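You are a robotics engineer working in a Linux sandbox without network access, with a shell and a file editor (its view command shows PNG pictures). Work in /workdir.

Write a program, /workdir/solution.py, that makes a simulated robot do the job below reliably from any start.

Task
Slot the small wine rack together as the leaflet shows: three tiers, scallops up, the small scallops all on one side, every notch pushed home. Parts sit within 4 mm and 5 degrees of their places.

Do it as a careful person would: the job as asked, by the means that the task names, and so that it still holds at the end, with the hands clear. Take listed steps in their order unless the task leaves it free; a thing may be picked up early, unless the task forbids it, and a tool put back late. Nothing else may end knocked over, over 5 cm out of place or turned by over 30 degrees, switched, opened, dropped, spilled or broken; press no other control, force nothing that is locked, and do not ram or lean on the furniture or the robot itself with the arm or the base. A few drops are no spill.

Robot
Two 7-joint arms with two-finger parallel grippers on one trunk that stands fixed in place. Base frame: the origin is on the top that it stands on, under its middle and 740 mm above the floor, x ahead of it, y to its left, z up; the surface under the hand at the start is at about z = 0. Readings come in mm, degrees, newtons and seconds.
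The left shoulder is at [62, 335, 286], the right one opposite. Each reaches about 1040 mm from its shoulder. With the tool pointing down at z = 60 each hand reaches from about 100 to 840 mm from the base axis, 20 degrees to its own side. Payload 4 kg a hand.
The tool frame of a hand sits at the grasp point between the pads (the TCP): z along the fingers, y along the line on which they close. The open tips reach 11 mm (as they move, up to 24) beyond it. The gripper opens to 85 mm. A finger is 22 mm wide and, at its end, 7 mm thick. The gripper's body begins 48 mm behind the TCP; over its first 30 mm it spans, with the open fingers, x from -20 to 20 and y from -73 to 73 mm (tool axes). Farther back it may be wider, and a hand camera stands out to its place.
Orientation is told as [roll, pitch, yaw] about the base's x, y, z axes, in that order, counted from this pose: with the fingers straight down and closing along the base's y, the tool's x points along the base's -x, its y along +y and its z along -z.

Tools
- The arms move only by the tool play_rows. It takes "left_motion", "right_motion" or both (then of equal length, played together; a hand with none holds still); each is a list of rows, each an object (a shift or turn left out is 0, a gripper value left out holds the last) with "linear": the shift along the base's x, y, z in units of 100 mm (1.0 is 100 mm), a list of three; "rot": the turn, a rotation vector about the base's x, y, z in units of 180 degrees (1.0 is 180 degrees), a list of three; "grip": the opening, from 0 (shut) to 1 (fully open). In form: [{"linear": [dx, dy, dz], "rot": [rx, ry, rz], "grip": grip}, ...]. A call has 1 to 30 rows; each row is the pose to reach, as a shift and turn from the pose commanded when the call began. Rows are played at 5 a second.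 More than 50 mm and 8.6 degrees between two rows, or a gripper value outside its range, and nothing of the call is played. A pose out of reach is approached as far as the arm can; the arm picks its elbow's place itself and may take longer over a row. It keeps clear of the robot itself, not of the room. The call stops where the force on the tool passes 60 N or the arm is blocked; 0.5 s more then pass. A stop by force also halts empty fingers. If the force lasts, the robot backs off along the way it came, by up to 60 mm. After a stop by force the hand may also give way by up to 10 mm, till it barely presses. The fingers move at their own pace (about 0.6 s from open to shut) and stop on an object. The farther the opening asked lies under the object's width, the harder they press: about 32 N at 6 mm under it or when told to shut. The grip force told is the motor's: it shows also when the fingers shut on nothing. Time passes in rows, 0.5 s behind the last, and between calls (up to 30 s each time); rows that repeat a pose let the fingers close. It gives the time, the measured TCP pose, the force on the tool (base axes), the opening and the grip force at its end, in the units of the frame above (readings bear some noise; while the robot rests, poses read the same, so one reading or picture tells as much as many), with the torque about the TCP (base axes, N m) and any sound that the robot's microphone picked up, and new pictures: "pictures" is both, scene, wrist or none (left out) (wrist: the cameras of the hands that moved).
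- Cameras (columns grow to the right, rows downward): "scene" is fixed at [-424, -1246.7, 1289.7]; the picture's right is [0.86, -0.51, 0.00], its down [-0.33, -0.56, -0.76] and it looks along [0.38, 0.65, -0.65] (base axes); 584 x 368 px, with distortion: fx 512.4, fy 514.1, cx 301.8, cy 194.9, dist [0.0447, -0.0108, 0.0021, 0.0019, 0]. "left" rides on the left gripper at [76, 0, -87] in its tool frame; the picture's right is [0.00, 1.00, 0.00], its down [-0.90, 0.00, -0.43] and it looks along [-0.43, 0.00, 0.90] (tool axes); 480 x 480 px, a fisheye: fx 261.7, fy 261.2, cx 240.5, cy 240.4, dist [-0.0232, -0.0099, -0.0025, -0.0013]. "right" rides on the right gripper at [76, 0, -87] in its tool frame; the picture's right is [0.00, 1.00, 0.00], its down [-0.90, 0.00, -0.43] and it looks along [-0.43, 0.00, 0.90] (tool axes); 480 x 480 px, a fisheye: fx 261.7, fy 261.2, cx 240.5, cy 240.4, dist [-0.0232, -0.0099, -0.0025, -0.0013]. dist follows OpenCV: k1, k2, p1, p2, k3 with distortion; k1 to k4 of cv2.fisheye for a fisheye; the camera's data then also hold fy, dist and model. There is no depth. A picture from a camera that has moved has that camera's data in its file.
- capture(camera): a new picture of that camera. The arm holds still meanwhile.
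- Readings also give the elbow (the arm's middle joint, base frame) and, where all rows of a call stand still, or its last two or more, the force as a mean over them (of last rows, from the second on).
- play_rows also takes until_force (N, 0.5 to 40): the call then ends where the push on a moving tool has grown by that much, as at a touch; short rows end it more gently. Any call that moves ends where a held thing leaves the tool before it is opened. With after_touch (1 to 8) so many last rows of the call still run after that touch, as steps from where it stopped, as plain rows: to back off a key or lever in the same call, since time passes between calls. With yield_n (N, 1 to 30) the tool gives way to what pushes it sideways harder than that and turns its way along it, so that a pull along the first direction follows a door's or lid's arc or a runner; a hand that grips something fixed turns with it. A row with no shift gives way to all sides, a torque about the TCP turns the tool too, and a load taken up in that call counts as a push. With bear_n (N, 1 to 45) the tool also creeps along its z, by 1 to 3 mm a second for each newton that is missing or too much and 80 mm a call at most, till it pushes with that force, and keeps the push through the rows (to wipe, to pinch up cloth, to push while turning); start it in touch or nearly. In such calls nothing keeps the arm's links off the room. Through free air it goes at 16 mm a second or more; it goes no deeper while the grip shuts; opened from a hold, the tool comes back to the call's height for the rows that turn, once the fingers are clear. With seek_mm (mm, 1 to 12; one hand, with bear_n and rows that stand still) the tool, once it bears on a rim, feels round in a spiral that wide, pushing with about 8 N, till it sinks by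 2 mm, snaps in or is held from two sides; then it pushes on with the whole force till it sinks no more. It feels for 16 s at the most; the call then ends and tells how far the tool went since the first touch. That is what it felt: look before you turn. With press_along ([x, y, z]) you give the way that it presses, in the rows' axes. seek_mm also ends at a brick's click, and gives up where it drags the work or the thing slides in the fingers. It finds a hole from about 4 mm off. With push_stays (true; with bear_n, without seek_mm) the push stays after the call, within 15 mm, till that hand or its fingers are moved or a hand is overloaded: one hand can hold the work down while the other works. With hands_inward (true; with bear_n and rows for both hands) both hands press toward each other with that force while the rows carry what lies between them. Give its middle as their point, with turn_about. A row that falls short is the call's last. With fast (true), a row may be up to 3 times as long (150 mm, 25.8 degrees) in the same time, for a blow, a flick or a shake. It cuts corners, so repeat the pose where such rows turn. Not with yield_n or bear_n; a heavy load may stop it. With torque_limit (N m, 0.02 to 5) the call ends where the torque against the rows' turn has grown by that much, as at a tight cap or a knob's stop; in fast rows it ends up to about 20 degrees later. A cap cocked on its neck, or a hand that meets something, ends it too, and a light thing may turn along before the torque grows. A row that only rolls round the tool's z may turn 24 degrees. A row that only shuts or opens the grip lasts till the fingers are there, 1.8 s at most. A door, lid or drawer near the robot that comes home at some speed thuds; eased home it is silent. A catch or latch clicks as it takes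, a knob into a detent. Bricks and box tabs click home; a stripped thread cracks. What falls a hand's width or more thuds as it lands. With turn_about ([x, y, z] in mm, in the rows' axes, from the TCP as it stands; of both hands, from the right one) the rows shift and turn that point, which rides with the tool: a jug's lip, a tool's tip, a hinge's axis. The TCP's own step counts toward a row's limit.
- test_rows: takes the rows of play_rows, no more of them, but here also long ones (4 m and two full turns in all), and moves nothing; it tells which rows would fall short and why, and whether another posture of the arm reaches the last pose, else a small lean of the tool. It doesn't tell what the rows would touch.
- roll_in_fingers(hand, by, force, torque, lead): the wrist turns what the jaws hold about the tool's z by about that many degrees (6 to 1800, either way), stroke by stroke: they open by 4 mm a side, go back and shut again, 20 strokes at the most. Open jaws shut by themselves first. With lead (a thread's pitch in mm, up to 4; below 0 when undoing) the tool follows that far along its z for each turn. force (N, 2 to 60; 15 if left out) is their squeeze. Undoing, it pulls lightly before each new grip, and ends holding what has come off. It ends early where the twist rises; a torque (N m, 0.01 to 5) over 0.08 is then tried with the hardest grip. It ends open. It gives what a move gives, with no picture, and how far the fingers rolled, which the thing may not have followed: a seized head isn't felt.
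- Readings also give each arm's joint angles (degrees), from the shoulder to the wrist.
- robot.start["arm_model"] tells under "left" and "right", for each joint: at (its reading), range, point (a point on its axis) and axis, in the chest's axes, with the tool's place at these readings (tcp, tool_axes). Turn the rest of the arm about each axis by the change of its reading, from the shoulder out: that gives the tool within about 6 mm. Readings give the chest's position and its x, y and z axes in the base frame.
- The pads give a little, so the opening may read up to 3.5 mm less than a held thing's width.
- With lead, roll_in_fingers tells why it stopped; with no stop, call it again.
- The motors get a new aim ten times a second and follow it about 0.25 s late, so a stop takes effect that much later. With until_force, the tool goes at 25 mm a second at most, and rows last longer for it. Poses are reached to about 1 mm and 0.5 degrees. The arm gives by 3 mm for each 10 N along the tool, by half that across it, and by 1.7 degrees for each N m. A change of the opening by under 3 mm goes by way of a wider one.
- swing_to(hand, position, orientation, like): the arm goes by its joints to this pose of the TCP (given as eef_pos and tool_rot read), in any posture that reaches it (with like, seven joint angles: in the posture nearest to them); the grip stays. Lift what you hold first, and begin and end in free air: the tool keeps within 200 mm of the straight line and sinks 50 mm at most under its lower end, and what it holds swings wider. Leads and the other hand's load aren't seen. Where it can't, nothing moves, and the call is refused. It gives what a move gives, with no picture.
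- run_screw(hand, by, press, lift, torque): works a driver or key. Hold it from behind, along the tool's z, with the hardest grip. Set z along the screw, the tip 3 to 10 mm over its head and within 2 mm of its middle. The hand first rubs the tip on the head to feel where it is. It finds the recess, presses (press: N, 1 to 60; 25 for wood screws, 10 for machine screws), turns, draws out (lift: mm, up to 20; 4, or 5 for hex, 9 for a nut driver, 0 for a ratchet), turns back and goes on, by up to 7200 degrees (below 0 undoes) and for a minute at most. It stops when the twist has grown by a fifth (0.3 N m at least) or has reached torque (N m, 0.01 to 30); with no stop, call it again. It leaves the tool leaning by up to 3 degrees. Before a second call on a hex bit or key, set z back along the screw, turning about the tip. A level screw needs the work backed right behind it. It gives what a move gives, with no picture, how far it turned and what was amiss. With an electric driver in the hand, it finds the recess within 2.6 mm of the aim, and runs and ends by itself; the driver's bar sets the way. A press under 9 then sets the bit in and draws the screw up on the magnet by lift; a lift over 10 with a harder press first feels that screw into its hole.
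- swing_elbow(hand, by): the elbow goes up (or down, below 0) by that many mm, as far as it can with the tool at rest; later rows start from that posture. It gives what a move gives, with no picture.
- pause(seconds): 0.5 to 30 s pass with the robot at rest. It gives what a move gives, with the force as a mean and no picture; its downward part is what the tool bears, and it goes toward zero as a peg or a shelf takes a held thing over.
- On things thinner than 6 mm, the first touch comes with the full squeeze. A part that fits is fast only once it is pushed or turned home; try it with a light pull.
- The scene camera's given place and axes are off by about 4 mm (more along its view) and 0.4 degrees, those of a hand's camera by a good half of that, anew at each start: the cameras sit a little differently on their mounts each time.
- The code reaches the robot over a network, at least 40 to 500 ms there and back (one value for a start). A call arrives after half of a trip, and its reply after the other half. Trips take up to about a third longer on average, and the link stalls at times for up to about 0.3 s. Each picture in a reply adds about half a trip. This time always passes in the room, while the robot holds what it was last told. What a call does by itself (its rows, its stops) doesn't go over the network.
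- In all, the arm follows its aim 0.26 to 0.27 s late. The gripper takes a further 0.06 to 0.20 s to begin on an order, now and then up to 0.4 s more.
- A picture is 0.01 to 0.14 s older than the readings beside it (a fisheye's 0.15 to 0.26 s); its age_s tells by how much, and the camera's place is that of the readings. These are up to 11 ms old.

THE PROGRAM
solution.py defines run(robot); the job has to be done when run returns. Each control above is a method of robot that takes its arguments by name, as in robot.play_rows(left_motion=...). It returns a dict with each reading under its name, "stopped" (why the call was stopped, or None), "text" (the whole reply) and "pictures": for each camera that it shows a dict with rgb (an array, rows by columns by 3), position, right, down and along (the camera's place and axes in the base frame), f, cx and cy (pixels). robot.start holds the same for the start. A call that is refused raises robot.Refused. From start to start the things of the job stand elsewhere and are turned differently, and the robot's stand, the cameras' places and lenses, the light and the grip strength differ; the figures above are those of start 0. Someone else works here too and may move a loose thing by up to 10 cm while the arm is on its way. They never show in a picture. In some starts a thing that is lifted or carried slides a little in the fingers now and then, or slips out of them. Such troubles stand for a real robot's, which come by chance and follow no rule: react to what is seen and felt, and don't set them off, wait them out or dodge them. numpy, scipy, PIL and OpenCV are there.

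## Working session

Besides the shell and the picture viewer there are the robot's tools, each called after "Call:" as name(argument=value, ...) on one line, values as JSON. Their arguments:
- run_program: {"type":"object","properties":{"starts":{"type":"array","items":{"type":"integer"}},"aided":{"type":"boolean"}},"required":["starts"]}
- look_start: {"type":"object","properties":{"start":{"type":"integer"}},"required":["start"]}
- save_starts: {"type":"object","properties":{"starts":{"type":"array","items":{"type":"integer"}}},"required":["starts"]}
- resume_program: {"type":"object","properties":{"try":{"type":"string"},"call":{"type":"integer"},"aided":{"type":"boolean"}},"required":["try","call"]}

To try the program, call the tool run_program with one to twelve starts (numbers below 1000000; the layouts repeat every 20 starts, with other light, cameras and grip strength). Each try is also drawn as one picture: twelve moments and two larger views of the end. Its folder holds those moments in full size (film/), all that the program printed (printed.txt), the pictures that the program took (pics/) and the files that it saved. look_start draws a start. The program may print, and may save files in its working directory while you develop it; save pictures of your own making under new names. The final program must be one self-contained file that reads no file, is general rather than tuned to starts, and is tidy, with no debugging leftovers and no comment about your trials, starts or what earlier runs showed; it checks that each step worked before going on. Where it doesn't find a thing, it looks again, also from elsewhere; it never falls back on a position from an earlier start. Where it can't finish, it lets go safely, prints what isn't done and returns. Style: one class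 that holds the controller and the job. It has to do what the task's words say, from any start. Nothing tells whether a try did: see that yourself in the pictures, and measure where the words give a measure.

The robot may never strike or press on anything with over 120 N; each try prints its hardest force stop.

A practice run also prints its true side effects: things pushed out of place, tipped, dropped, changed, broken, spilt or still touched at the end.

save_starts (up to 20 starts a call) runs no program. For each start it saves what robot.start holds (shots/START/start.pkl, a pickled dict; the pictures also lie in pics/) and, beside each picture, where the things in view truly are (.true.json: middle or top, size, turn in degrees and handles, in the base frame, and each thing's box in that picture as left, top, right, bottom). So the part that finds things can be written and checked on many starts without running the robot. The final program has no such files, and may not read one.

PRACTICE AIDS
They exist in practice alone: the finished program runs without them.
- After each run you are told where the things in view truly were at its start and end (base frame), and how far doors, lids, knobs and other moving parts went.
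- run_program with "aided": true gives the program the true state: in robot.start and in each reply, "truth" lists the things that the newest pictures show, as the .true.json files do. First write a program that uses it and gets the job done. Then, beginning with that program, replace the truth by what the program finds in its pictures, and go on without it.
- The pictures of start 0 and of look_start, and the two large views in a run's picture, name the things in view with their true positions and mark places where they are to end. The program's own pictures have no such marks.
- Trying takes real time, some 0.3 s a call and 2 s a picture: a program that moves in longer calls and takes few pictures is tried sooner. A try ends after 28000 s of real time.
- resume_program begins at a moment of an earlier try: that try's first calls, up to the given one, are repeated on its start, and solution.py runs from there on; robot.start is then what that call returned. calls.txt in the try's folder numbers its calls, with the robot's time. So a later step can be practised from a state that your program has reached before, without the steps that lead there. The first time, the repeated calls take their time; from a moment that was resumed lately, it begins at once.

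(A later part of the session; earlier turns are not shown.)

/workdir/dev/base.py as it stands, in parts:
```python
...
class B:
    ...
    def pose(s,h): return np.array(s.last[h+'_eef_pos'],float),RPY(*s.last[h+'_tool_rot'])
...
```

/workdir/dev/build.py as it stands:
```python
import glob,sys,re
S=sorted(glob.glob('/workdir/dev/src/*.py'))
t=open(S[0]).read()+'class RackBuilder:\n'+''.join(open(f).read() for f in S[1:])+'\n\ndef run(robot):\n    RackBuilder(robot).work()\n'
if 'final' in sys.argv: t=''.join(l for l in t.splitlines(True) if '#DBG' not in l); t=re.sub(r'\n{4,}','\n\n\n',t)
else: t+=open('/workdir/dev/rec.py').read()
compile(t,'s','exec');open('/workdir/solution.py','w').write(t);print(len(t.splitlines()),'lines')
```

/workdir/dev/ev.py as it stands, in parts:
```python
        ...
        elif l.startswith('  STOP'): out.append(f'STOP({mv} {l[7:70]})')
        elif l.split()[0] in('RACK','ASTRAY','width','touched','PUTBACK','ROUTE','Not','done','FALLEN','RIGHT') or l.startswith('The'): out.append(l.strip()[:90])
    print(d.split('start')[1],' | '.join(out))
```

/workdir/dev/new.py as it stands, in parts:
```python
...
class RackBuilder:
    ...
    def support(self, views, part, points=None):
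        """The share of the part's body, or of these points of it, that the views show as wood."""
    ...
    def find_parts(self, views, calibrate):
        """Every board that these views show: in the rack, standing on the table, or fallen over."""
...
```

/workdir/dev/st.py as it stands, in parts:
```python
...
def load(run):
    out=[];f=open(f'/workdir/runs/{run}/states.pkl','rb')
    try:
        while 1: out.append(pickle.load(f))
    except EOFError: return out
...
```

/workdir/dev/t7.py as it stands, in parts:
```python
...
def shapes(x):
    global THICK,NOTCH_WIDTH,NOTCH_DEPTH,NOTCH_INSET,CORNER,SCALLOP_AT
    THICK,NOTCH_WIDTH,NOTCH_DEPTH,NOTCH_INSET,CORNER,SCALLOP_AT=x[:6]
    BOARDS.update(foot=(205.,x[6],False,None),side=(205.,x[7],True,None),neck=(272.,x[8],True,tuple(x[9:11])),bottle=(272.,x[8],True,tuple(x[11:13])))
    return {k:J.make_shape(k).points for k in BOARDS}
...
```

View /workdir/runs/028_start90/film.png

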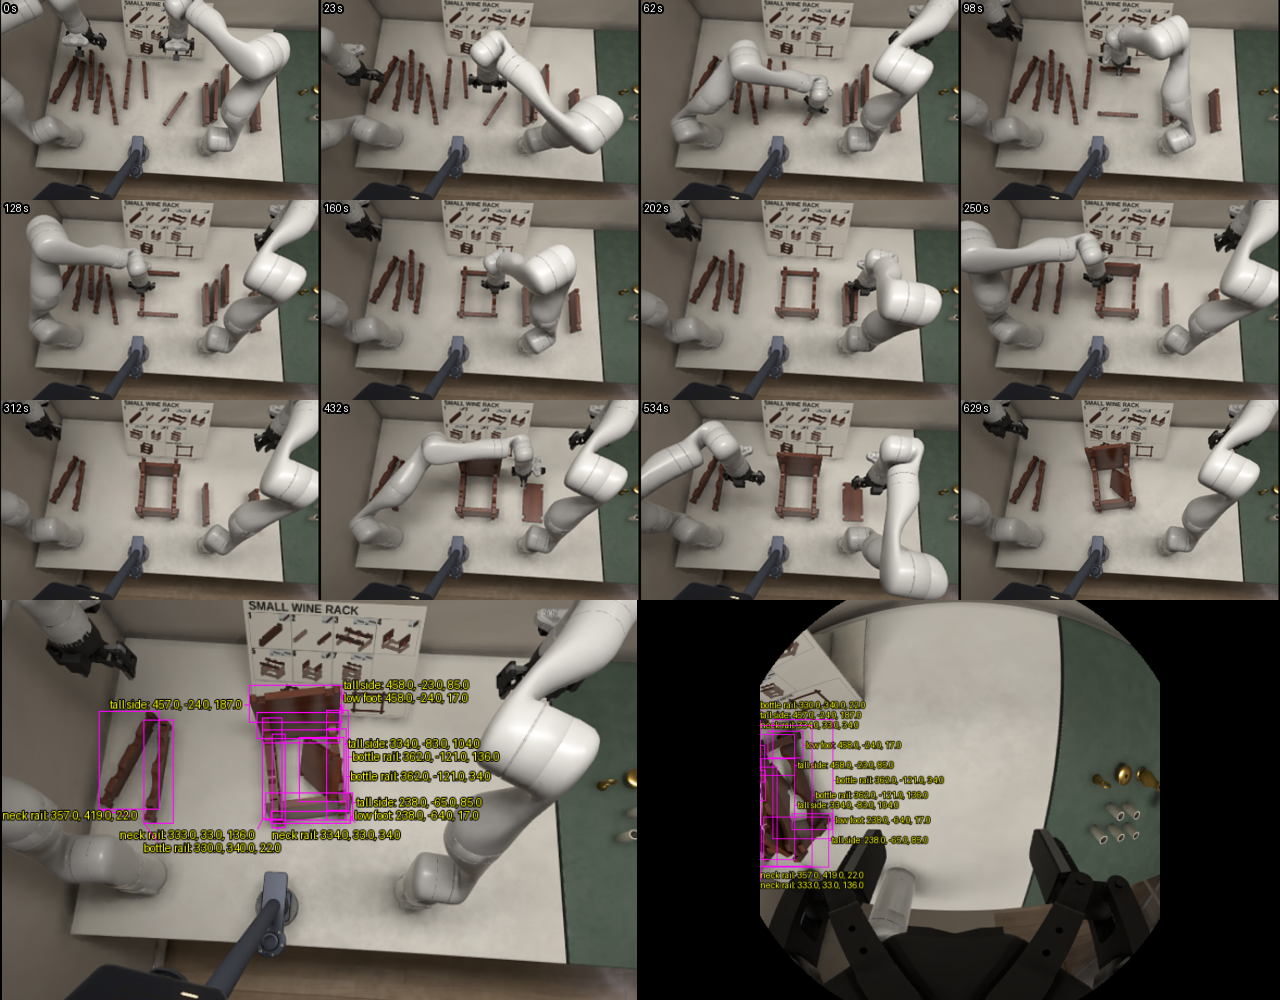

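```bash
cd /workdir/dev && sed -i 's/    elif l.split()\[0\] in/    elif l.split() and l.split()[0] in/' ev.py && cat st.py | head -40; python - <<'E'
import pickle,numpy as np
np.set_printoptions(precision=1,suppress=True,linewidth=200)
log=pickle.load(open('/workdir/runs/028_start90/log.pkl','rb'))
for i,(n,kw,r) in enumerate(log):
    if 555<r.get('time',0)<582:
        m=kw.get('left_motion')
        print(i,n,r['time'],'rows',len(m) if m else None,'pos',r['left_eef_pos'],r['left_tool_rot'],'w',r['left_grip_width'],'F',r['left_ft_force'],'J',r['left_joint angles'],'el',r['left_elbow'],str(r.get('stopped'))[:50])
        if m and r['time']>570 and r['time']<576:
            for row in m: print('     ',np.array(row['linear'])*100,np.array(row['rot'])*180)
        if r['time']>574 and r['time']<576: print(r['text'])
E
```

```text
"""load(run) -> list of dumps; at(run,dump,src) -> ns,B,views"""
import pickle,numpy as np,cv2,replay
def load(run):
    out=[];f=open(f'/workdir/runs/{run}/states.pkl','rb')
    try:
        while 1: out.append(pickle.load(f))
    except EOFError: return out
def at(run,dump,src='/workdir/solution.py',say=print):
    ns,B=replay.builder('/workdir/runs/'+run,src);ns['debug']=say;B.dump=lambda *a:None
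    name,t,extra,d,state=pickle.loads(pickle.dumps(dump));vars(B).update(d);views=[]
    if extra:
        want={(k[0],k[4]):k for k in extra};t0=min(k[1] for k in extra)-1
        for n,kw,c in B.robot.L:
            if not t0<=c.get('time',t)<=t+1: continue
            for h,p in c['pictures'].items():
                im=cv2.imdecode(p['rgb'],1);k=want.pop((h,int(im.astype(np.int64).sum())),None)
                if k:
                    B.state=dict(state,**{h+'_grip_width':k[2]});v=B.make_view(h,dict(p,rgb=im));v.tool=k[3];views.append(v)
    B.state=state
    return ns,B,views
274 play_rows 555.2 rows None pos [255.5, -64.7, 316.3] [0.0, -0.1, 179.7] w 84.6 F [0.6, -0.7, 0.1] J [46.6, 20.2, -24.3, 81.9, 8.2, 79.7, -70.9] el [165.6, 228.4, 681.0] None
275 play_rows 559.8 rows 17 pos [187.3, -291.8, 139.9] [0.1, 20.0, 91.2] w 23.4 F [-0.1, 0.0, 0.6] J [54.5, 46.8, -39.6, 83.1, 37.6, 42.2, -15.3] el [237.3, 86.5, 576.6] None
276 play_rows 561.5 rows 5 pos [185.5, -289.7, 60.4] [0.1, 19.9, 91.2] w 23.4 F [-1.2, 0.4, 0.8] J [57.7, 52.0, -33.0, 87.3, 42.1, 31.6, -20.0] el [241.8, 57.2, 550.4] None
277 pause 562.6 rows None pos [185.8, -289.8, 60.8] [0.1, 20.0, 91.2] w 23.4 F [-0.5, 0.1, -0.2] J [57.7, 52.0, -33.0, 87.4, 42.2, 31.6, -20.0] el [241.4, 56.6, 548.5] None
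278 play_rows 564.8 rows 6 pos [186.2, -304.4, 28.9] [0.1, 20.0, 91.2] w 23.4 F [0.2, -0.8, 0.1] J [59.7, 56.0, -30.7, 84.7, 43.3, 29.7, -20.6] el [237.1, 35.7, 523.3] None
279 play_rows 566.2 rows 2 pos [186.3, -304.4, 29.1] [0.0, 20.0, 91.2] w 15.3 F [-0.8, 0.4, 0.7] J [59.7, 55.9, -30.7, 84.8, 43.4, 29.6, -20.6] el [237.1, 35.7, 523.3] None
280 play_rows 567.6 rows 4 pos [186.6, -304.7, 58.6] [0.3, 20.0, 91.3] w 15.3 F [0.3, 0.4, -2.5] J [57.8, 54.1, -34.5, 83.9, 43.0, 33.8, -19.7] el [244.4, 43.6, 536.6] None
281 play_rows 569.8 rows 8 pos [187.7, -304.1, 130.3] [0.3, 20.0, 91.3] w 15.3 F [0.2, 0.5, -2.3] J [55.6, 48.8, -39.1, 80.8, 38.1, 42.5, -15.2] el [244.6, 72.9, 565.5] None
282 play_rows 571.9 rows 15 pos [188.2, -305.2, 271.0] [0.1, 19.9, 91.3] w 15.3 F [0.0, -0.5, -2.1] J [55.0, 41.3, -44.3, 67.4, 30.3, 61.9, -7.8] el [224.4, 109.7, 605.0] None
      [ 0.   0.  15.9] [0. 0. 0.]
      [ 0.   0.  47.8] [0. 0. 0.]
      [ 0.   0.  79.7] [0. 0. 0.]
      [  0.    0.  111.6] [0. 0. 0.]
      [  0.    0.  143.5] [0. 0. 0.]
      [  0.    0.  175.4] [0. 0. 0.]
      [  0.    0.  194.5] [0. 0. 0.]
      [  0.    0.  200.9] [0. 0. 0.]
      [  3.3  13.  213.9] [0.6 0.  3.9]
      [  9.9  38.9 239.9] [ 1.7  0.2 11.6]
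      [ 16.5  64.9 265.9] [ 2.9  0.5 19.3]
      [ 23.1  90.8 281.4] [ 4.  1. 27.]
      [ 29.8 116.7 283.4] [ 5.   1.7 34.8]
      [ 36.4 142.7 285.4] [ 6.   2.5 42.5]
      [ 43.  168.6 287.4] [ 7.   3.4 50.2]
283 play_rows 573.9 rows 7 pos [231.0, -125.4, 188.4] [6.6, 15.7, 146.4] w 15.7 F [-1.2, -4.5, 0.7] J [51.4, 23.9, -28.1, 106.2, 26.8, 39.0, -60.4] el [173.3, 201.8, 673.6] None
      [ 6.6 25.9  1.7] [0.7 0.9 7.7]
      [13.2 51.9  1.9] [ 1.2  2.  15.5]
      [ 19.8  77.8 -11.3] [ 1.6  3.1 23.2]
      [ 26.4 103.8 -37.3] [ 1.9  4.3 30.9]
      [ 33.1 129.7 -63.3] [ 2.   5.6 38.6]
      [ 39.7 155.6 -74.8] [ 1.9  6.9 46.3]
      [ 46.3 181.6 -84. ] [ 1.7  8.2 54. ]
284 play_rows 575.1 rows 10 pos [241.0, -88.7, 163.0] [8.6, 15.3, 158.4] w 0.0 F [-0.6, 1.0, 2.2] J [53.5, 22.1, -21.9, 114.3, 28.3, 31.6, -72.5] el [158.0, 205.7, 677.7] stopped in row 3 (left hand): the force on the too
      [  6.6  25.9 -26. ] [-0.4  1.1  7.7]
      [ 13.2  51.9 -52. ] [-0.9  2.1 15.5]
      [ 19.8  77.8 -78. ] [-1.6  3.1 23.2]
      [ 23.8  93.4 -88.3] [-2.   3.7 27.8]
      [ 25.1  98.6 -91.3] [-2.2  3.9 29.4]
      [  25.1   98.6 -103.9] [-2.2  3.9 29.4]
      [  25.1   98.6 -129. ] [-2.2  3.9 29.4]
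      [  25.1   98.6 -144. ] [-2.2  3.9 29.4]
      [  25.1   98.6 -149.1] [-2.2  3.9 29.4]
      [  25.1   98.6 -149.1] [-2.2  3.9 29.4]
time: 575.1
left_eef_pos: [241.0, -88.7, 163.0]
left_tool_rot: [8.6, 15.3, 158.4]
left_ft_force: [-0.6, 1.0, 2.2]
left_moment: [0.09, 0.07, -0.02]
left_grip_width: 0.0
left_gripper_force: 31.9
left_joint angles: [53.5, 22.1, -21.9, 114.3, 28.3, 31.6, -72.5]
left_elbow: [158.0, 205.7, 677.7]
right_eef_pos: [431.0, -498.0, 330.3]
right_tool_rot: [-0.1, -0.1, -180.0]
right_ft_force: [1.1, -0.7, 0.3]
right_moment: [0.03, 0.0, -0.01]
right_grip_width: 84.8
right_gripper_force: 0.1
right_joint angles: [1.7, 14.5, 34.6, 87.5, -8.3, 80.7, 33.4]
right_elbow: [171.6, -331.9, 693.0]
left joints allow a turn about the tool's z of: [290.0, -180.0]
chest position: [0.1, 0.1, 285.7]
chest axes: [[1.0, 0.0, 0.0], [0.0, 1.0, 0.0], [0.0, 0.0, 1.0]]
stops so far: 1, the hardest at 60 N
stopped in row 3 (left hand): the force on the tool passed its limit at 60 N (the readings are from after the stop); the commanded pose is now the measured one
285 play_rows 576.7 rows 2 pos [240.2, -88.5, 163.9] [8.5, 15.2, 158.5] w 26.6 F [-1.2, 1.6, 3.5] J [53.4, 21.9, -22.1, 114.2, 28.0, 32.0, -72.4] el [158.9, 211.2, 678.9] None
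286 play_rows 578.3 rows 5 pos [240.8, -88.4, 215.9] [8.6, 15.3, 158.4] w 26.6 F [0.3, 0.2, 0.2] J [49.7, 17.2, -26.0, 109.3, 21.7, 40.6, -65.6] el [140.4, 239.0, 687.9] None
287 play_rows 580.3 rows 7 pos [342.4, 144.4, 217.7] [4.4, 7.2, 169.6] w 26.6 F [-0.6, 0.4, -0.3] J [14.9, 5.7, -18.3, 119.8, 0.7, 46.5, -22.8] el [100.8, 323.5, 703.9] None
```

```bash
cd /workdir/dev && python - <<'E'
import pickle,numpy as np,glob,re,collections
log=pickle.load(open('/workdir/runs/028_start90/log.pkl','rb'))
n,kw,r=log[282]
print(r['text']); print([k for k in r if k not in('text',)])
print(log[283][2]['text'][-500:])
# all unusual lines in replies, over recent runs
seen=collections.defaultdict(list)
for f in sorted(glob.glob('/workdir/runs/02[678]_*/log.pkl')):
    for i,(n,kw,r) in enumerate(pickle.load(open(f,'rb'))):
        for l in r.get('text','').splitlines():
            if re.match(r'(time|left_|right_|chest|left joints|right joints|stops so far)',l): continue
            seen[re.sub(r'-?\d+(\.\d+)?','#',l)[:170]].append((f.split('/')[3],i))
for k,v in seen.items(): print(len(v),k,v[:3])
E
```

```text
time: 571.9
left_eef_pos: [188.2, -305.2, 271.0]
left_tool_rot: [0.1, 19.9, 91.3]
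left_ft_force: [0.0, -0.5, -2.1]
left_moment: [0.13, 0.16, 0.0]
left_grip_width: 15.3
left_gripper_force: 39.7
left_joint angles: [55.0, 41.3, -44.3, 67.4, 30.3, 61.9, -7.8]
left_elbow: [224.4, 109.7, 605.0]
left hand out of reach, approached as far as the arm can: row 5 (row 5: the arm would meet the other arm; short by 5.0 mm and 0.0 degrees)
right_eef_pos: [431.0, -498.0, 330.3]
right_tool_rot: [-0.1, -0.1, -180.0]
right_ft_force: [-0.3, 0.2, -0.6]
right_moment: [-0.04, 0.01, 0.02]
right_grip_width: 84.8
right_gripper_force: 0.1
right_joint angles: [1.7, 14.5, 34.6, 87.5, -8.3, 80.7, 33.4]
right_elbow: [171.6, -331.9, 693.0]
left joints allow a turn about the tool's z of: [0.0, -210.0]
chest position: [0.1, 0.1, 285.7]
chest axes: [[1.0, 0.0, 0.0], [0.0, 1.0, 0.0], [0.0, 0.0, 1.0]]
['stopped', 'time', 'left_eef_pos', 'left_tool_rot', 'left_ft_force', 'left_moment', 'left_grip_width', 'left_gripper_force', 'left_joint angles', 'left_elbow', 'left hand out of reach, approached as far as the arm can', 'right_eef_pos', 'right_tool_rot', 'right_ft_force', 'right_moment', 'right_grip_width', 'right_gripper_force', 'right_joint angles', 'right_elbow', "left joints allow a turn about the tool's z of", 'chest position', 'chest axes', 'pictures']
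8, 39.0, -60.4]
left_elbow: [173.3, 201.8, 673.6]
right_eef_pos: [431.0, -498.0, 330.2]
right_tool_rot: [-0.1, -0.1, -180.0]
right_ft_force: [-0.6, -0.6, 0.2]
right_moment: [0.0, -0.01, -0.03]
right_grip_width: 84.8
right_gripper_force: 0.0
right_joint angles: [1.7, 14.5, 34.6, 87.5, -8.3, 80.7, 33.4]
right_elbow: [171.6, -331.9, 693.0]
left joints allow a turn about the tool's z of: [270.0, -180.0]
chest position: [0.1, 0.1, 285.7]
chest axes: [[1.0, 0.0, 0.0], [0.0, 1.0, 0.0], [0.0, 0.0, 1.0]]
34 left hand out of reach, approached as far as the arm can: row # [('026_start67', 1), ('026_start68', 1), ('026_start69', 1)]
34 right hand out of reach, approached as far as the arm can: row # [('026_start67', 2), ('026_start68', 2), ('026_start69', 2)]
261 stopped in row # (left hand): the force on the tool changed by as much as was asked; the commanded pose now lies on the row's line, as far along as the tool got [('026_start67', 34), ('026_start67', 45), ('026_start67', 56)]
187 stopped in row # (right hand): the force on the tool changed by as much as was asked; the commanded pose now lies on the row's line, as far along as the tool got [('026_start67', 87), ('026_start67', 94), ('026_start67', 107)]
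236 taken [('026_start67', 128), ('026_start67', 234), ('026_start67', 235)]
3 heard: thud [('026_start68', 173), ('028_start91', 287), ('028_start96', 157)]
10 stopped in row # (right hand): the held thing left the tool; the commanded pose is now the measured one [('026_start68', 173), ('027_start81', 150), ('027_start84', 34)]
237 head pan, tilt: [#, #] [('026_start69', 0), ('026_start69', 1), ('026_start69', 2)]
7 stopped in row # (left hand): the held thing left the tool; the commanded pose is now the measured one [('026_start73', 231), ('027_start77', 89), ('027_start81', 118)]
1 left hand out of reach, approached as far as the arm can: row # (row #: the arm would meet the other arm; short by # mm and # degrees) [('028_start90', 282)]
1 stopped in row # (left hand): the force on the tool passed its limit at # N (the readings are from after the stop); the commanded pose is now the measured one [('028_start90', 284)]
```

```bash
cd /workdir/dev && python ev.py 028 2>&1 | sed -E 's/\| u //g; s/ASTRAY[^|]*\| //g; s/stopped in row [0-9]+ \([a-z]+ hand\): //g' | cut -c1-330; for s in 91 95 100; do echo == $s; grep -E 'PARK|STOP|PUTBACK|FALLEN|RIGHT|SET|width|touched|ROUTE|corners' ../runs/028_start$s/debug.txt | cut -c1-150; done; cat plansim.py
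```

```text
89 S12 | S12 | done 500.9 0
90 S12 | stuck(266.9 bottle left) | STOP(342.3 side right 360.8 the held thing left the t) | PUTBACK 360.8 False [ 222.3 -409.5  190.8] | FALLEN side [ 207.7 -446.1    9. ] [-0.  1. -0.] 0.82 | S12 | park | RIGHT 418.4 [ 0.2 -5.6 -0.7 -4.6 -0.7 -0.6] 0.69 w 15.3 [ 62.3  63.4 -36.9  42.4  36.2  72 | ROUTE fault (3.287921220514363
91 S12 | park | STOP(118.2 foot right 141.3 the held thing left the t) | PUTBACK 141.3 False [211.3   1.3  87.7] | S11 | S12 | STOP(215.4 foot right 251.0 the held thing left the to) | PUTBACK 251.0 False [204.7 -14.2  73.2] | FALLEN foot [222.7 -71.1   9. ] [ 0. -1. -0.] 0.85 | S11 | FALLEN foot [222.6 -70.9   9. ] [ 0. -1. -0.
92 S12 | park | slide(253.6 side right: [  0.  -24.3   0.4]) | S12 | done 540.6 0
93 u | S12 | park | S12 | done 474.3 0
94 u | S12 | STOP(33.7 foot right 68.3 the held thing left the too) | PUTBACK 68.3 False [292.9  42.1  63.5] | S12 | park | slide(141.4 bottle left: [-0.2 -2.7  0.2]) | stuck(219.0 bottle left) | S12 | done 506.1 0
95 S12 | STOP(75.2 foot left 96.0 the held thing left the tool) | PUTBACK 96.0 False [ 340.5 -133.4  101. ] | FALLEN foot [ 371.9 -107.7    9. ] [-0. -1.  0.] 0.85 | S12 | park | RIGHT 160.4 [-0.3  0.3 -0.1 -0.1  0.4 -0.1] 0.72 w 15.2 [ 47.4  48.8 -14.1  91.7  16.3  71 | FALLEN foot [ 361.1 -543.6    9. ] [-0. -1. -0.] 0.93 | S1
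96 u | S12 | park | PUTBACK 91.3 False [260.6  40.8 142.7] | S12 | slide(331.7 bottle left: [ 0.2 -2.8  0.4]) | STOP(359.7 side left 372.8 the held thing left the to) | PUTBACK 372.8 False [313.1  83.  297. ] | S12 | S12 | done 593.0 0
97 S12 | park | park | pick?(274.6 neck left 0.83 206) | S12 | done 489.2 0
98 u | S12 | pick?(362.8 side right 0.82 326) | stuck(434.1 bottle right) | park | RIGHT 497.6 [-0.4 -0.1  0.3  0.1 -0.  -0.1] 0.69 w 14.6 [ 21.6  30.8   7.1 121.   38.9  42 | RIGHT 500.4 [-0.   0.2 -0.1  0.1  0.   0.1] 0.71 w 14.6 [ 21.3  32.6   4.1 106.6  32.8  55 | RIGHT 502.7 [-0.1 -0.8 -0.1 -1.7  0.1 -0.2] 0.71 w 14.6 [ 22.
99 u | S12 | S12 | done 465.2 0
100 S12 | slide(136.5 bottle right: [-0.3 -5.7  1.4]) | STOP(172.1 side right 192.6 the held thing left the to) | PUTBACK 192.6 False [ 323.3 -414.5  240. ] | FALLEN side [ 331.1 -470.5    9. ] [-0.  1.  0.] 0.84 | S12 | park | RIGHT 251.1 [ -0.  -42.6  11.4 -25.3   0.8   1.4] 0.69 w 15.1 [-33.7  29.5   6.3 104.3 -15 | FALLEN si
== 91
MOVE 81.2 neck right [260.4 -42.3] -> [ 580. -400.    0.] 90 PARK hold [ 0.   0.  33.2] 0 0 2.9
  STOP 141.3 stopped in row 13 (right hand): the held thing left the tool; the commanded pose is now the measured one
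  PUTBACK 141.3 False [211.3   1.3  87.7]
  STOP 251.0 stopped in row 9 (right hand): the held thing left the tool; the commanded pose is now the measured one
  PUTBACK 251.0 False [204.7 -14.2  73.2]
FALLEN foot [222.7 -71.1   9. ] [ 0. -1. -0.] 0.85
FALLEN foot [222.6 -70.9   9. ] [ 0. -1. -0.] 0.86
MOVE 332.5 foot right [236.7 -80.1] -> [291.9 -51.9   9. ] -135 PARK hold [-95.3  19.4  44.7] 30 30 20.8
  RIGHT 369.2 [-0.5 -0.4 -1.8 -0.  -0.8  0.3] 0.73 w 15.5 [ 70.4  43.5 -17.  106.7  46.8  57.6  27. ]
  SET [ 0.  -0.2 -1.5  0.1 -0.6  0.3] [0.7, -0.8, 0.8] stopped in row 15 (right hand): the force on the tool changed by as much as was asked; the comm
FALLEN foot [280.5 -39.    9. ] [ 0. -1.  0.] 0.83
FALLEN foot [280.3 -38.9   9. ] [ 0. -1. -0.] 0.84
MOVE 461.4 foot right [292.1 -50.9] -> [180. -20.   0.] -135 PARK hold [-95.3  18.6  47.1] 40 50 18.1
  RIGHT 502.3 [-0.1  2.4 -0.8 14.6  0.1 -0.9] 0.61 w 14.9 [ 101.1   60.2   44.9   88.6   -1.6   59.3 -112.3]
  RIGHT 505.5 [ -0.3  -8.7   3.5 -19.9  -0.2  -0.6] 0.62 w 14.9 [ 82.   29.7  29.7 108.7 -19.7  46.7 -86.8]
  RIGHT 508.7 [-0.   0.1  0.1  0.  -0.  -0. ] 0.72 w 14.9 [ 32.7  44.2   2.9 112.6 -57.6  56.4 -26.4]
  SET [-1.1  0.2 -0.2 -0.   0.1 -0. ] [1.4, -1.2, -0.2] stopped in row 5 (right hand): the force on the tool changed by as much as was asked; the comm
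  STOP 872.5 stopped in row 16 (left hand): the held thing left the tool; the commanded pose is now the measured one
  PUTBACK 872.5 False [310.9  87.4 218.6]
== 95
  STOP 96.0 stopped in row 8 (left hand): the held thing left the tool; the commanded pose is now the measured one
  PUTBACK 96.0 False [ 340.5 -133.4  101. ]
FALLEN foot [ 371.9 -107.7    9. ] [-0. -1.  0.] 0.85
MOVE 129.3 foot right [ 366.  -123.5] -> [ 360.  -526.3    9. ] 0 PARK hold [95.3 19.4 44.7] 30 30 20.2
  RIGHT 160.4 [-0.3  0.3 -0.1 -0.1  0.4 -0.1] 0.72 w 15.2 [ 47.4  48.8 -14.1  91.7  16.3  71.5   0.5]
  SET [ 0.6  0.1 -1.2 -0.  -0.1 -0. ] [-0.5, -0.1, 0.2] stopped in row 15 (right hand): the force on the tool changed by as much as was asked; the com
FALLEN foot [ 361.1 -543.6    9. ] [-0. -1. -0.] 0.93
MOVE 207.5 foot right [ 361.  -526.8] -> [ 420.  -543.1    0. ] 180 PARK hold [-95.3  18.6  47.1] 40 50 15.5
  RIGHT 235.6 [ 0.6 -0.  -1.1  0.1 -0.4  0.1] 0.71 w 15.0 [-38.9  56.   43.3  99.3 -40.1  85.5  12.3]
  RIGHT 243.3 [0. 0. 0. 0. 0. 0.] 0.34 w 15.0 [-24.1  37.9   4.9  88.4  -3.8  53.9 120.3]
  RIGHT 246.3 [-0.8 -9.3  0.3 -5.5  0.4 -3.3] 0.58 w 15.0 [-50.6  68.  -11.6  55.2 -23.9  93.7 139.2]
  SET [-0.3 -0.1 -1.3  0.  -0.  -0.1] [-0.2, 0.9, 0.4] stopped in row 5 (right hand): the force on the tool changed by as much as was asked; the comma
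== 100
  STOP 192.6 stopped in row 8 (right hand): the held thing left the tool; the commanded pose is now the measured one
  PUTBACK 192.6 False [ 323.3 -414.5  240. ]
FALLEN side [ 331.1 -470.5    9. ] [-0.  1.  0.] 0.84
MOVE 220.2 side right [ 341.3 -420.8] -> [ 460.  -408.9    9. ] 0 PARK hold [ 95.3  18.7 106.1] 10 10 20.5
  corners 1.0 0.5
  RIGHT 251.1 [ -0.  -42.6  11.4 -25.3   0.8   1.4] 0.69 w 15.1 [-33.7  29.5   6.3 104.3 -15.   51.9 128. ]
  SET [  0.4   2.    9.5 -25.2   0.4   1.4] [0.0, 1.3, -2.9] stopped in row 12 (right hand): the force on the tool changed by as much as was asked; th
FALLEN side [ 460.8 -467.2    9. ] [ 0. -1.  0.] 0.82
MOVE 292.3 side right [ 460.4 -416.4] -> [ 340.  -599.7    0. ] 0 PARK hold [ 95.3  19.4 112.7] 30 60 14.0
  corners 1.0 0.3333333333333333
  touched [  0.4   1.1 -17.9   0.    0.2  -0.1] [0.3, 0.9, 0.4]
FALLEN side [ 505.  -542.1    9. ] [ 0. -1.  0.] 0.77
MOVE 357.2 side right [ 506.  -491.3] -> [ 440.  -499.7    0. ] 135 PARK hold [-95.3  19.5 109.7] 20 70 16.0
  corners 1.0 0.3333333333333333
  RIGHT 396.2 [ -4.3 -69.8  26.7 -43.7   1.5  -2.1] 0.75 w 15.5 [-72.7  47.5 -44.9  87.8  16.1  68.1 116.6]
  RIGHT 407.1 [-3.1 -4.3 -2.3 -2.3  1.7 -0.1] 0.74 w 15.6 [-17.   32.9  20.9  86.3 -12.2  63.1 -94.5]
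  RIGHT 409.3 [ 0.  -0.   0.  -0.1 -0.   0. ] 0.78 w 15.6 [-37.2  37.4   9.2  89.8 -33.7  62.1 -71.5]
  SET [ 0.1 -1.1  0.3  0.1 -0.1 -0.2] [0.0, 0.6, -1.7] stopped in row 5 (right hand): the force on the tool changed by as much as was asked; the comma
"""Planner only: at a random move the carried board lands flat somewhere along its way; does the plan get to the end?"""
from off import *
import off,sys,time,pickle,copy
off.debug=lambda *a:None
from kin import Fake
np.set_printoptions(precision=0,suppress=True,linewidth=200,legacy='1.25')
def setup(n):
    J=Job(Fake(n));J.table_left=float(open(rundir(n)+'/printed.txt').read().split()[0])
    J.parts=[J.new_part(p.kind,p.pose) for p in true_parts(n)]
    t=[t for t in cam.truth(n) if t['name']=='leaflet'][0];J.leaflet=upright(*t['centre'][:2],t['yaw']+90)@frame(origin=(-96.5,0,0))
    return J
def do(J,m):
    m.part.pose=m.target;m.part.slot=m.slot
    if m.slot: m.slot.part=m.part
    elif fallen(m.target) and abs(m.target[2,2])>.1: m.part.pose=J.laid(m.part.kind,upright(*m.target[:2,3],yaw_of(m.target)))
def drop(J,m,rng):
    for k in range(200):
        f=rng.random()**2;pose=upright(*((1-f)*m.source[:2,3]+f*m.target[:2,3]+rng.normal(size=2)*(20+k/2)),yaw_of(m.source)+f*wrap(yaw_of(m.target)-yaw_of(m.source),180)+rng.normal()*15+180*rng.integers(2))
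        pose=J.laid(m.part.kind,pose) if rng.random()<.85 else pose@J.flip(m.part.kind)
        cols=[J.part_column(p.kind,p.pose) for p in J.parts if p is not m.part]+J.fixtures()
        pts=apply(pose,J.shapes[m.part.kind].hull)
        if J.gaps(pts,np.array(cols))[0].min()>1 and pts[:,0].min()>0 and pts[:,1].min()>J.table_left-1200: m.part.pose=pose;return
def simulate(n,seed,say=False):
    rng=np.random.default_rng(seed*100+n);J=setup(n);J.choose_site();when=rng.integers(12);log=[];t0=time.time();what=''
    try:
        for k in range(MOST_MOVES):
            if not J.open_slots(BOARDS): break
            m=J.next_move()
            if say: print(k,m.part.kind,m.hand,m.source[:3,3],'->',m.target[:3,3],round(yaw_of(m.target)),m.target[2,:3],'slot' if m.slot else 'PARK',round(m.cost,1))
            if k==when:
                drop(J,m,rng);what=f'{k} {m.part.kind} {m.part.pose[:3,3]} {yaw_of(m.part.pose):.0f} {m.part.pose[2,:3]}';log.append('D')
                if say: print('DROP',what)
                if not any(s.part for s in J.slots): J.choose_site()
                continue
            log.append('.' if m.slot else 'p' if standing(m.source) else 'R' if standing(m.target) else 'b');do(J,m)
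        res='ok' if not J.open_slots(BOARDS) else 'LOOP'
    except RuntimeError as e: res='FAIL '+str(e)
    print(n,seed,res,''.join(log),what,'%.0fs'%(time.time()-t0),flush=True)
    return J
if __name__=='__main__':
    import os
    for n in sys.argv[1:]:
        if ':' in n: simulate(*map(int,n.split(':')),say=True)
        else:
            for seed in eval(os.environ.get('SEEDS','range(3)')): simulate(int(n),seed)
```

```bash
cd /workdir/dev && grep -h '^survey' ../runs/0{12,15,18,2?}_*/debug.txt | awk '{print $NF}' | sort -n | uniq -c | head -20; cat off.py | head -30; cat kin.py; cat both.sh; cat sv.py; cat mkresume.py
```

```text
      1 0.45
      3 0.46
      2 0.47
      1 0.49
      2 0.5
      1 0.51
      4 0.53
      1 0.57
      1 0.58
      1 0.59
      1 0.6
      1 0.61
      5 0.62
      2 0.63
      2 0.64
      1 0.65
      4 0.67
      4 0.68
      4 0.69
      1 0.7
from vt import *
import cam,glob
SRC=sorted(glob.glob('/workdir/dev/src/*.py'))
def source():
    return open(SRC[0]).read()+'class Job:\n'+''.join(open(f).read() for f in SRC[1:])
exec(source())
def blank(state=None):
    J=Job.__new__(Job);J.shapes={k:J.make_shape(k) for k in BOARDS};J.mount={h:np.eye(4) for h in HANDS};J.fringe={h:-.4 for h in HANDS};J.state=state
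    return J
def load(path):
    L=pickle.load(open(path+'/log.pkl','rb'))
    for n,kw,c in L:
        for h,p in c['pictures'].items(): p['rgb']=cv2.imdecode(p['rgb'],1)
    return L
def survey_views(path,n=14):
    L=load(path);J=blank();V=[]
    for name,kw,c in L:
        if name!='capture': J.state=c
        for h in HANDS:
            if h in c['pictures']: V.append(J.make_view(h,c['pictures'][h]))
    return J,V

def rundir(s): return (glob.glob(f'/workdir/runs/00[67]_start{s}'))[0]
def true_parts(s):
    return [Record(kind=KIND[t['name']],pose=upright(*t['centre'][:2],t['yaw']),held=False,give=np.array([9,9,.01,.001,.001,5])) for t in cam.truth(s%20) if t['name'] in KIND]
def render(J,v,P):
    m=np.zeros((480,480),np.uint8)
    for p in P:
        ring=J.outline(p.kind);d=[]
        for a,b in zip(ring,np.roll(ring,-1,0)):
"""Kinematics-only run of the whole job: what the elbows do."""
from off import *
from t20 import fkj,step
from scipy.optimize import least_squares
import sys,time
class Fake:
    class Refused(Exception): pass
    def __init__(s,n):
        s.start=cam.start(n);s.m=s.start['arm_model'];s.q={h:np.array(s.start[h+'_joint angles'],float) for h in HANDS}
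        s.cmd={h:fkj(s.m[h],s.q[h])[:2] for h in HANDS};s.t=0;s.worst=(-1e9,);s.tag='';s.j3=0;s.swings=0;s.dev=0;s.w={h:85. for h in HANDS};s.lim=[];s.trace=False
        s.start=dict(s.start,**s.reply())
    def note(s,h,q):
        if h=='left':
            e=fkj(s.m[h],q)[3][3]
            if e[1]>s.worst[0]: s.worst=(e[1],s.tag,np.round(q[:3]))
        s.j3=max(s.j3,abs(q[2]))
        if (np.abs(q)>[175,126,175,145,175,117,175]).any(): s.lim.append((s.tag,h,np.round(q)))
    def reply(s):
        r={'time':s.t,'stopped':None,'pictures':{}}
        for h in HANDS:
            p,R=s.cmd[h];r[h+'_eef_pos']=p.tolist();r[h+'_tool_rot']=Rotation.from_matrix(R@TOOL_DOWN).as_euler('xyz',degrees=True).tolist()
            r[h+'_joint angles']=s.q[h].tolist();r[h+'_grip_width']=s.w[h];r[h+'_ft_force']=[0,0,0];r[h+'_elbow']=fkj(s.m[h],s.q[h])[3][3].tolist()
        return r
    def play_rows(s,**kw):
        for h in HANDS:
            if h+'_motion' in kw:
                p0,R0=s.cmd[h]
                for r in kw[h+'_motion']:
                    s.cmd[h]=p0+100*np.array(r['linear']),Rotation.from_rotvec(np.array(r['rot'])*np.pi).as_matrix()@R0
                    s.q[h]=step(s.m[h],s.q[h],*s.cmd[h],n=2);s.note(h,s.q[h])
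                if s.trace: print(s.tag,h,np.round(s.cmd[h][0]),np.round(s.q[h]))
                n=len(kw[h+'_motion'])
        s.t+=n/5+.8
        return s.reply()
    def swing_to(s,hand,position,orientation,like):
        h=hand;s.cmd[h]=np.array(position),turn('xyz',orientation)@TOOL_DOWN;q=np.array(like,float)
        for _ in range(6): q=step(s.m[h],q,*s.cmd[h],n=1)
        for f in np.linspace(0,1,12):
            x=s.q[h]+f*(q-s.q[h]);s.note(h,x);s.dev=max(s.dev,np.linalg.norm(fkj(s.m[h],x)[0]-s.cmd[h][0]))
        if s.trace: print(s.tag,'SWING',h,np.round(s.q[h]),np.round(q))
        s.q[h]=q;s.t+=4;s.swings+=1
        return s.reply()
    def swing_elbow(s,hand,by):
        h=hand;q=s.q[h]
        for _ in range(60):
            _,_,J,p=fkj(s.m[h],q);n=np.linalg.svd(J)[2][-1]*5
            c=[step(s.m[h],q+k*n,*s.cmd[h],n=2) for k in(1,-1)];z=[fkj(s.m[h],x)[3][3,2] for x in c]
            if max(z)-p[3,2]<1.7: break
            q=c[int(np.argmax(z))];s.note(h,q)
        if s.trace: print('ELBOW',h,np.round(s.q[h]),np.round(q))
        s.q[h]=q;return s.reply()
import off
off.debug=lambda *a:print(*a) if 'ROUTE' in a[0] else None
class Kin(Job):
    def look(s,h): return None
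    def table_reach(s,view):
        y=s.camera(Record(tool=s.tool('left'),hand='left'))[1,3]+400
        return (s.true_left,True) if s.true_left<y else (y,False)
def simulate(n,trace=False):
    R=Fake(n);R.trace=trace;J=Kin(R);J.true_left=float(open(rundir(n)+'/printed.txt').read().split()[0])
    R.tag='wall';J.find_wall();R.tag='sweep'
    def survey():
        if hasattr(J,'before_sweep'): J.before_sweep()
        for st in SWEEPS[:1+n%2]: J.sweep(st)
    survey()
    J.parts=[J.new_part(p.kind,p.pose) for p in true_parts(n)]
    t=[t for t in cam.truth(n) if t['name']=='leaflet'][0];J.leaflet=upright(*t['centre'][:2],t['yaw']+90)@frame(origin=(-96.5,0,0))
    J.choose_site();k=0;first=R.worst;R.worst=(-1e9,)
    while J.open_slots(BOARDS) and k<25:
        k+=1;m=J.next_move();h=m.hand;R.tag=f'm{k}'
        J.retire(HANDS[h=='left'])
        J.ready_arm(h,[raised(pose @ m.hold, lift) for pose in (m.source, m.target) for lift in (75, 0, 75)])
        R.tag=f'm{k}pick';J.travel({h:raised(m.source@m.hold,max(TRAVEL_HEIGHT-m.hold[2,3],70))},floor=TRAVEL_HEIGHT);J.move(h,m.source@m.hold);J.move(h,raised(J.aim[h],30))
        m.part.held=h;m.part.hold=m.hold;m.part.pose=inverse(m.hold);R.tag=f'm{k}place'
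        J.travel({h:raised(m.target@m.hold,72)});J.move(h,m.target@m.hold);J.move(h,raised(J.aim[h],55))
        m.part.held=None;m.part.pose=m.target;m.part.slot=m.slot
        if m.slot: m.slot.part=m.part
    room=lambda w:(round(J.true_left+30-67-w[0]),)+w[1:]
    print(n,round(J.true_left),'moves',k,'room: survey',*room(first),'job',*room(R.worst),'j3',round(R.j3),'swings',R.swings,'dev',round(R.dev),'lim',R.lim[:1],flush=True)
if __name__=='__main__':
    for n in map(int,sys.argv[1:]): simulate(n,len(sys.argv)==2)
export OMP_NUM_THREADS=1 OPENBLAS_NUM_THREADS=1; (python $1 0 1 2 3 4 5 6 7 8 9 > /tmp/a.txt 2>&1 & python $1 10 11 12 13 14 15 16 17 18 19 > /tmp/b.txt 2>&1; wait); cat /tmp/a.txt /tmp/b.txt
"""sv.py RUN time [indices]: survey views of the find dump nearest to this time"""
import sys,st,numpy as np,cv2
from PIL import Image
run=sys.argv[1];D=[d for d in st.load(run) if d[0]=='find'];d=min(D,key=lambda d:abs(d[1]-float(sys.argv[2])))
ns,B,views=st.at(run,d);print(d[1],len(views))
idx=[int(a) for a in sys.argv[3:]] or range(len(views));S=480 if sys.argv[3:] else 280;n=3 if sys.argv[3:] else 5
ims=[]
for i in idx:
    im=cv2.resize(np.uint8(255*(views[i].image/255)**.7),(S,S),interpolation=cv2.INTER_AREA);cv2.putText(im,str(i),(5,15),0,.5,(255,255,0));ims.append(im)
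while len(ims)%n and len(ims)>n: ims.append(0*ims[0])
Image.fromarray(np.vstack([np.hstack(ims[i:i+n]) for i in range(0,len(ims),n)])).save('/workdir/view/a.png')
"""mkresume.py RUN time [moves]: solution.py = dev build that goes on from the plan dump nearest to this time"""
import sys,subprocess,st,pickle,base64
run,t=sys.argv[1],float(sys.argv[2]);moves=int(sys.argv[3]) if sys.argv[3:] else 40
d=min([d for d in st.load(run) if d[0]=='plan'],key=lambda d:abs(d[1]-t));print('dump',d[1])
print([l for l in open(f'/workdir/runs/{run}/calls.txt') if f'{d[1]}' in l])
subprocess.run(['python','/workdir/dev/build.py'])
s=open('/workdir/solution.py').read()
s=s.replace('        self.survey(self.find_wall())\n        for _ in range(MOST_MOVES):',f'        import pickle,base64;vars(self).update(pickle.loads(base64.b64decode({base64.b64encode(pickle.dumps(d[3]))!r})))\n        for _ in range({moves}):')
assert 'base64' in s;open('/workdir/solution.py','w').write(s)
```

```bash
cd /workdir/dev && grep -E 'MOVE|survey|pick|misfit|ROUTE' ../runs/028_start98/debug.txt | sed -n '28,60p' | cut -c1-170; cat mkdrop.py
```

```text
  misfit 396.3 [0.  0.9 0.9]
MOVE 400.2 side right [ 233.8 -472.6] -> [ 312.4 -271.4  136. ] 0 slot hold [ 0.   0.  92.2] 15 15 5.7
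  pick 405.8 [-0.5  0.3  0.  -0.   0.  -0.1] 0.85 surprise 0
  misfit 430.0 [0.5 0.2 1.2]
MOVE 434.1 bottle right [ 99.5 217. ] -> [ 390.4 -158.9  216. ] -90 slot hold [ 0.   0.  34.2] 15 15 8.5
  pick 438.7 [-0.8  0.   0.  -0.  -0.  -0.1] 0.74 surprise 0
  misfit 462.9 [ 0.4  1.4 11.1]
  misfit 473.4 [0.6 1.  1. ]
MOVE 477.3 neck left [286.3 399.1] -> [340.  362.3   0. ] 180 PARK hold [-128.8   14.6   59.5] 30 30 13.8
  pick 488.1 [-0.1 -0.3  0.  -0.  -0.   0.1] 0.76 surprise 0
survey 564.9 12 [('n', 340, 363)] 0.82
MOVE 564.9 neck left [340.2 363.5] -> [ 234.5 -158.1  216. ] -90 slot hold [ 0.   0.  33.2] 0 0 7.5
  pick 587.1 [ 0.1 -0.5 -0.   0.  -0.  -0. ] 0.88 surprise 0
  misfit 614.4 [0.3 0.4 0.2]
survey 669.7 12 [] 9
"""mkdrop.py RUN:nfilled:share ... : resume with that many slots filled; the next board is let go at that share of its way"""
import sys,subprocess,st,pickle,base64
table={}
for a in sys.argv[1:]:
    run,n,share=a.split(':')
    d=[d for d in st.load(run) if d[0]=='plan' and sum(s.part is not None for s in d[3]['slots'])==int(n)][-1]
    table[round(d[1],1)]=d[3],float(share)
    print(run,[l.split()[0] for l in open(f'/workdir/runs/{run}/calls.txt') if f' {d[1]} s' in l])
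subprocess.run(['python','/workdir/dev/build.py'])
s=open('/workdir/solution.py').read()
s=s.replace('        self.survey(self.find_wall())\n        for _ in range(MOST_MOVES):',f'''        import pickle,base64;table=pickle.loads(base64.b64decode({base64.b64encode(pickle.dumps(table))!r}))
        d,self.share=table[min(table,key=lambda t:abs(t-self.state['time']))];vars(self).update(d);n0=sum(s.part is not None for s in self.slots)
        for _ in range(12):
            if sum(s.part is not None for s in self.slots)>n0 and len(self.parts)==12 and all(standing(p.pose) for p in self.loose()): raise RuntimeError('RECOVERED')''')
s=s.replace('''        overlap = OVERLAP if self.supports(slot) else 0.0
''','''        overlap = OVERLAP if self.supports(slot) else 0.0
        if self.share:
            goal=raised(target @ inverse(part.pose), overlap + 50);across=self.route(hand,goal,0);across=across[:max(2,int(len(across)*self.share))];self.share=0
            self.play({hand:self.paced([self.aim[hand], across[0]], 36.0) + self.paced(across)});debug('DROPPED',part.kind,(self.tool(hand)@part.pose)[:3,3]);self.set_fingers(hand,40);self.set_fingers(hand,0);return False
''')
assert 'base64' in s;open('/workdir/solution.py','w').write(s)
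```

```bash
cd /workdir/dev && grep '^survey' ../runs/0{12,15,18,2?}_*/debug.txt | awk '$NF<0.62' | sed 's#../runs/##; s#/debug.txt##' | awk '{print $1,$2,$3,$NF}'; cat > t34.py <<'E'
"""re-run find_parts on surveys; print each loose part's match and how much of its body is in plain view"""
import sys,st,numpy as np
np.set_printoptions(precision=0,suppress=True,linewidth=200,legacy='1.25')
for a in sys.argv[1:]:
    run,t=a.split(':');D=[d for d in st.load(run) if d[0]=='find'];d=min(D,key=lambda d:abs(d[1]-float(t)))
    ns,B,views=st.at(run,d,'/workdir/dev/new.py',say=lambda *a:print('   ',*a) if a[0].startswith(('FALL','  lying')) and 'V' in __import__('os').environ else None)
    P=B.find_parts(views,calibrate=False);print(a,len(P))
    for p in P:
        if p.slot is None and (p.match<.68 or len(sys.argv)==2): print('    ',p.kind,ns['apply'](p.pose,(0,0,B.shapes[p.kind].height/2)),np.round(p.pose[2,:3],2).tolist(),round(p.match,2),p.expected,round(B.support(views,p),2))
E
cp ../solution.py new.py; python t34.py 028_start90:610.5; python sv.py 028_start90 610.5 3 4 5 6 7 8
```

```text
012_start40:survey 500.9 7 0.49
012_start40:survey 579.3 6 0.45
012_start40:survey 615.2 6 0.47
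012_start40:survey 671.9 5 0.46
012_start40:survey 707.3 7 0.53
012_start40:survey 798.4 7 0.46
012_start40:survey 838.7 7 0.53
012_start40:survey 922.3 4 0.51
012_start40:survey 958.2 3 0.47
015_start45:survey 344.0 11 0.58
015_start45:survey 397.8 11 0.53
015_start45:survey 430.5 11 0.53
015_start45:survey 488.9 11 0.6
015_start45:survey 582.2 11 0.57
015_start45:survey 1223.7 11 0.59
015_start45:survey 1425.4 11 0.61
015_start45:survey 1957.9 12 0.5
022_start63:survey 520.1 12 0.46
028_start90:survey 610.5 12 0.5
028_start90:610.5 12
     side [510. -42.  51.] [0.0, 0.0, 1.0] 0.5 4 0.96
     bottle [330. 340.  22.] [0.0, 0.0, 1.0] 0.77 1500 1.0
     neck [357. 419.  22.] [-0.0, 0.0, 1.0] 0.82 1225 1.0
610.5 14
```

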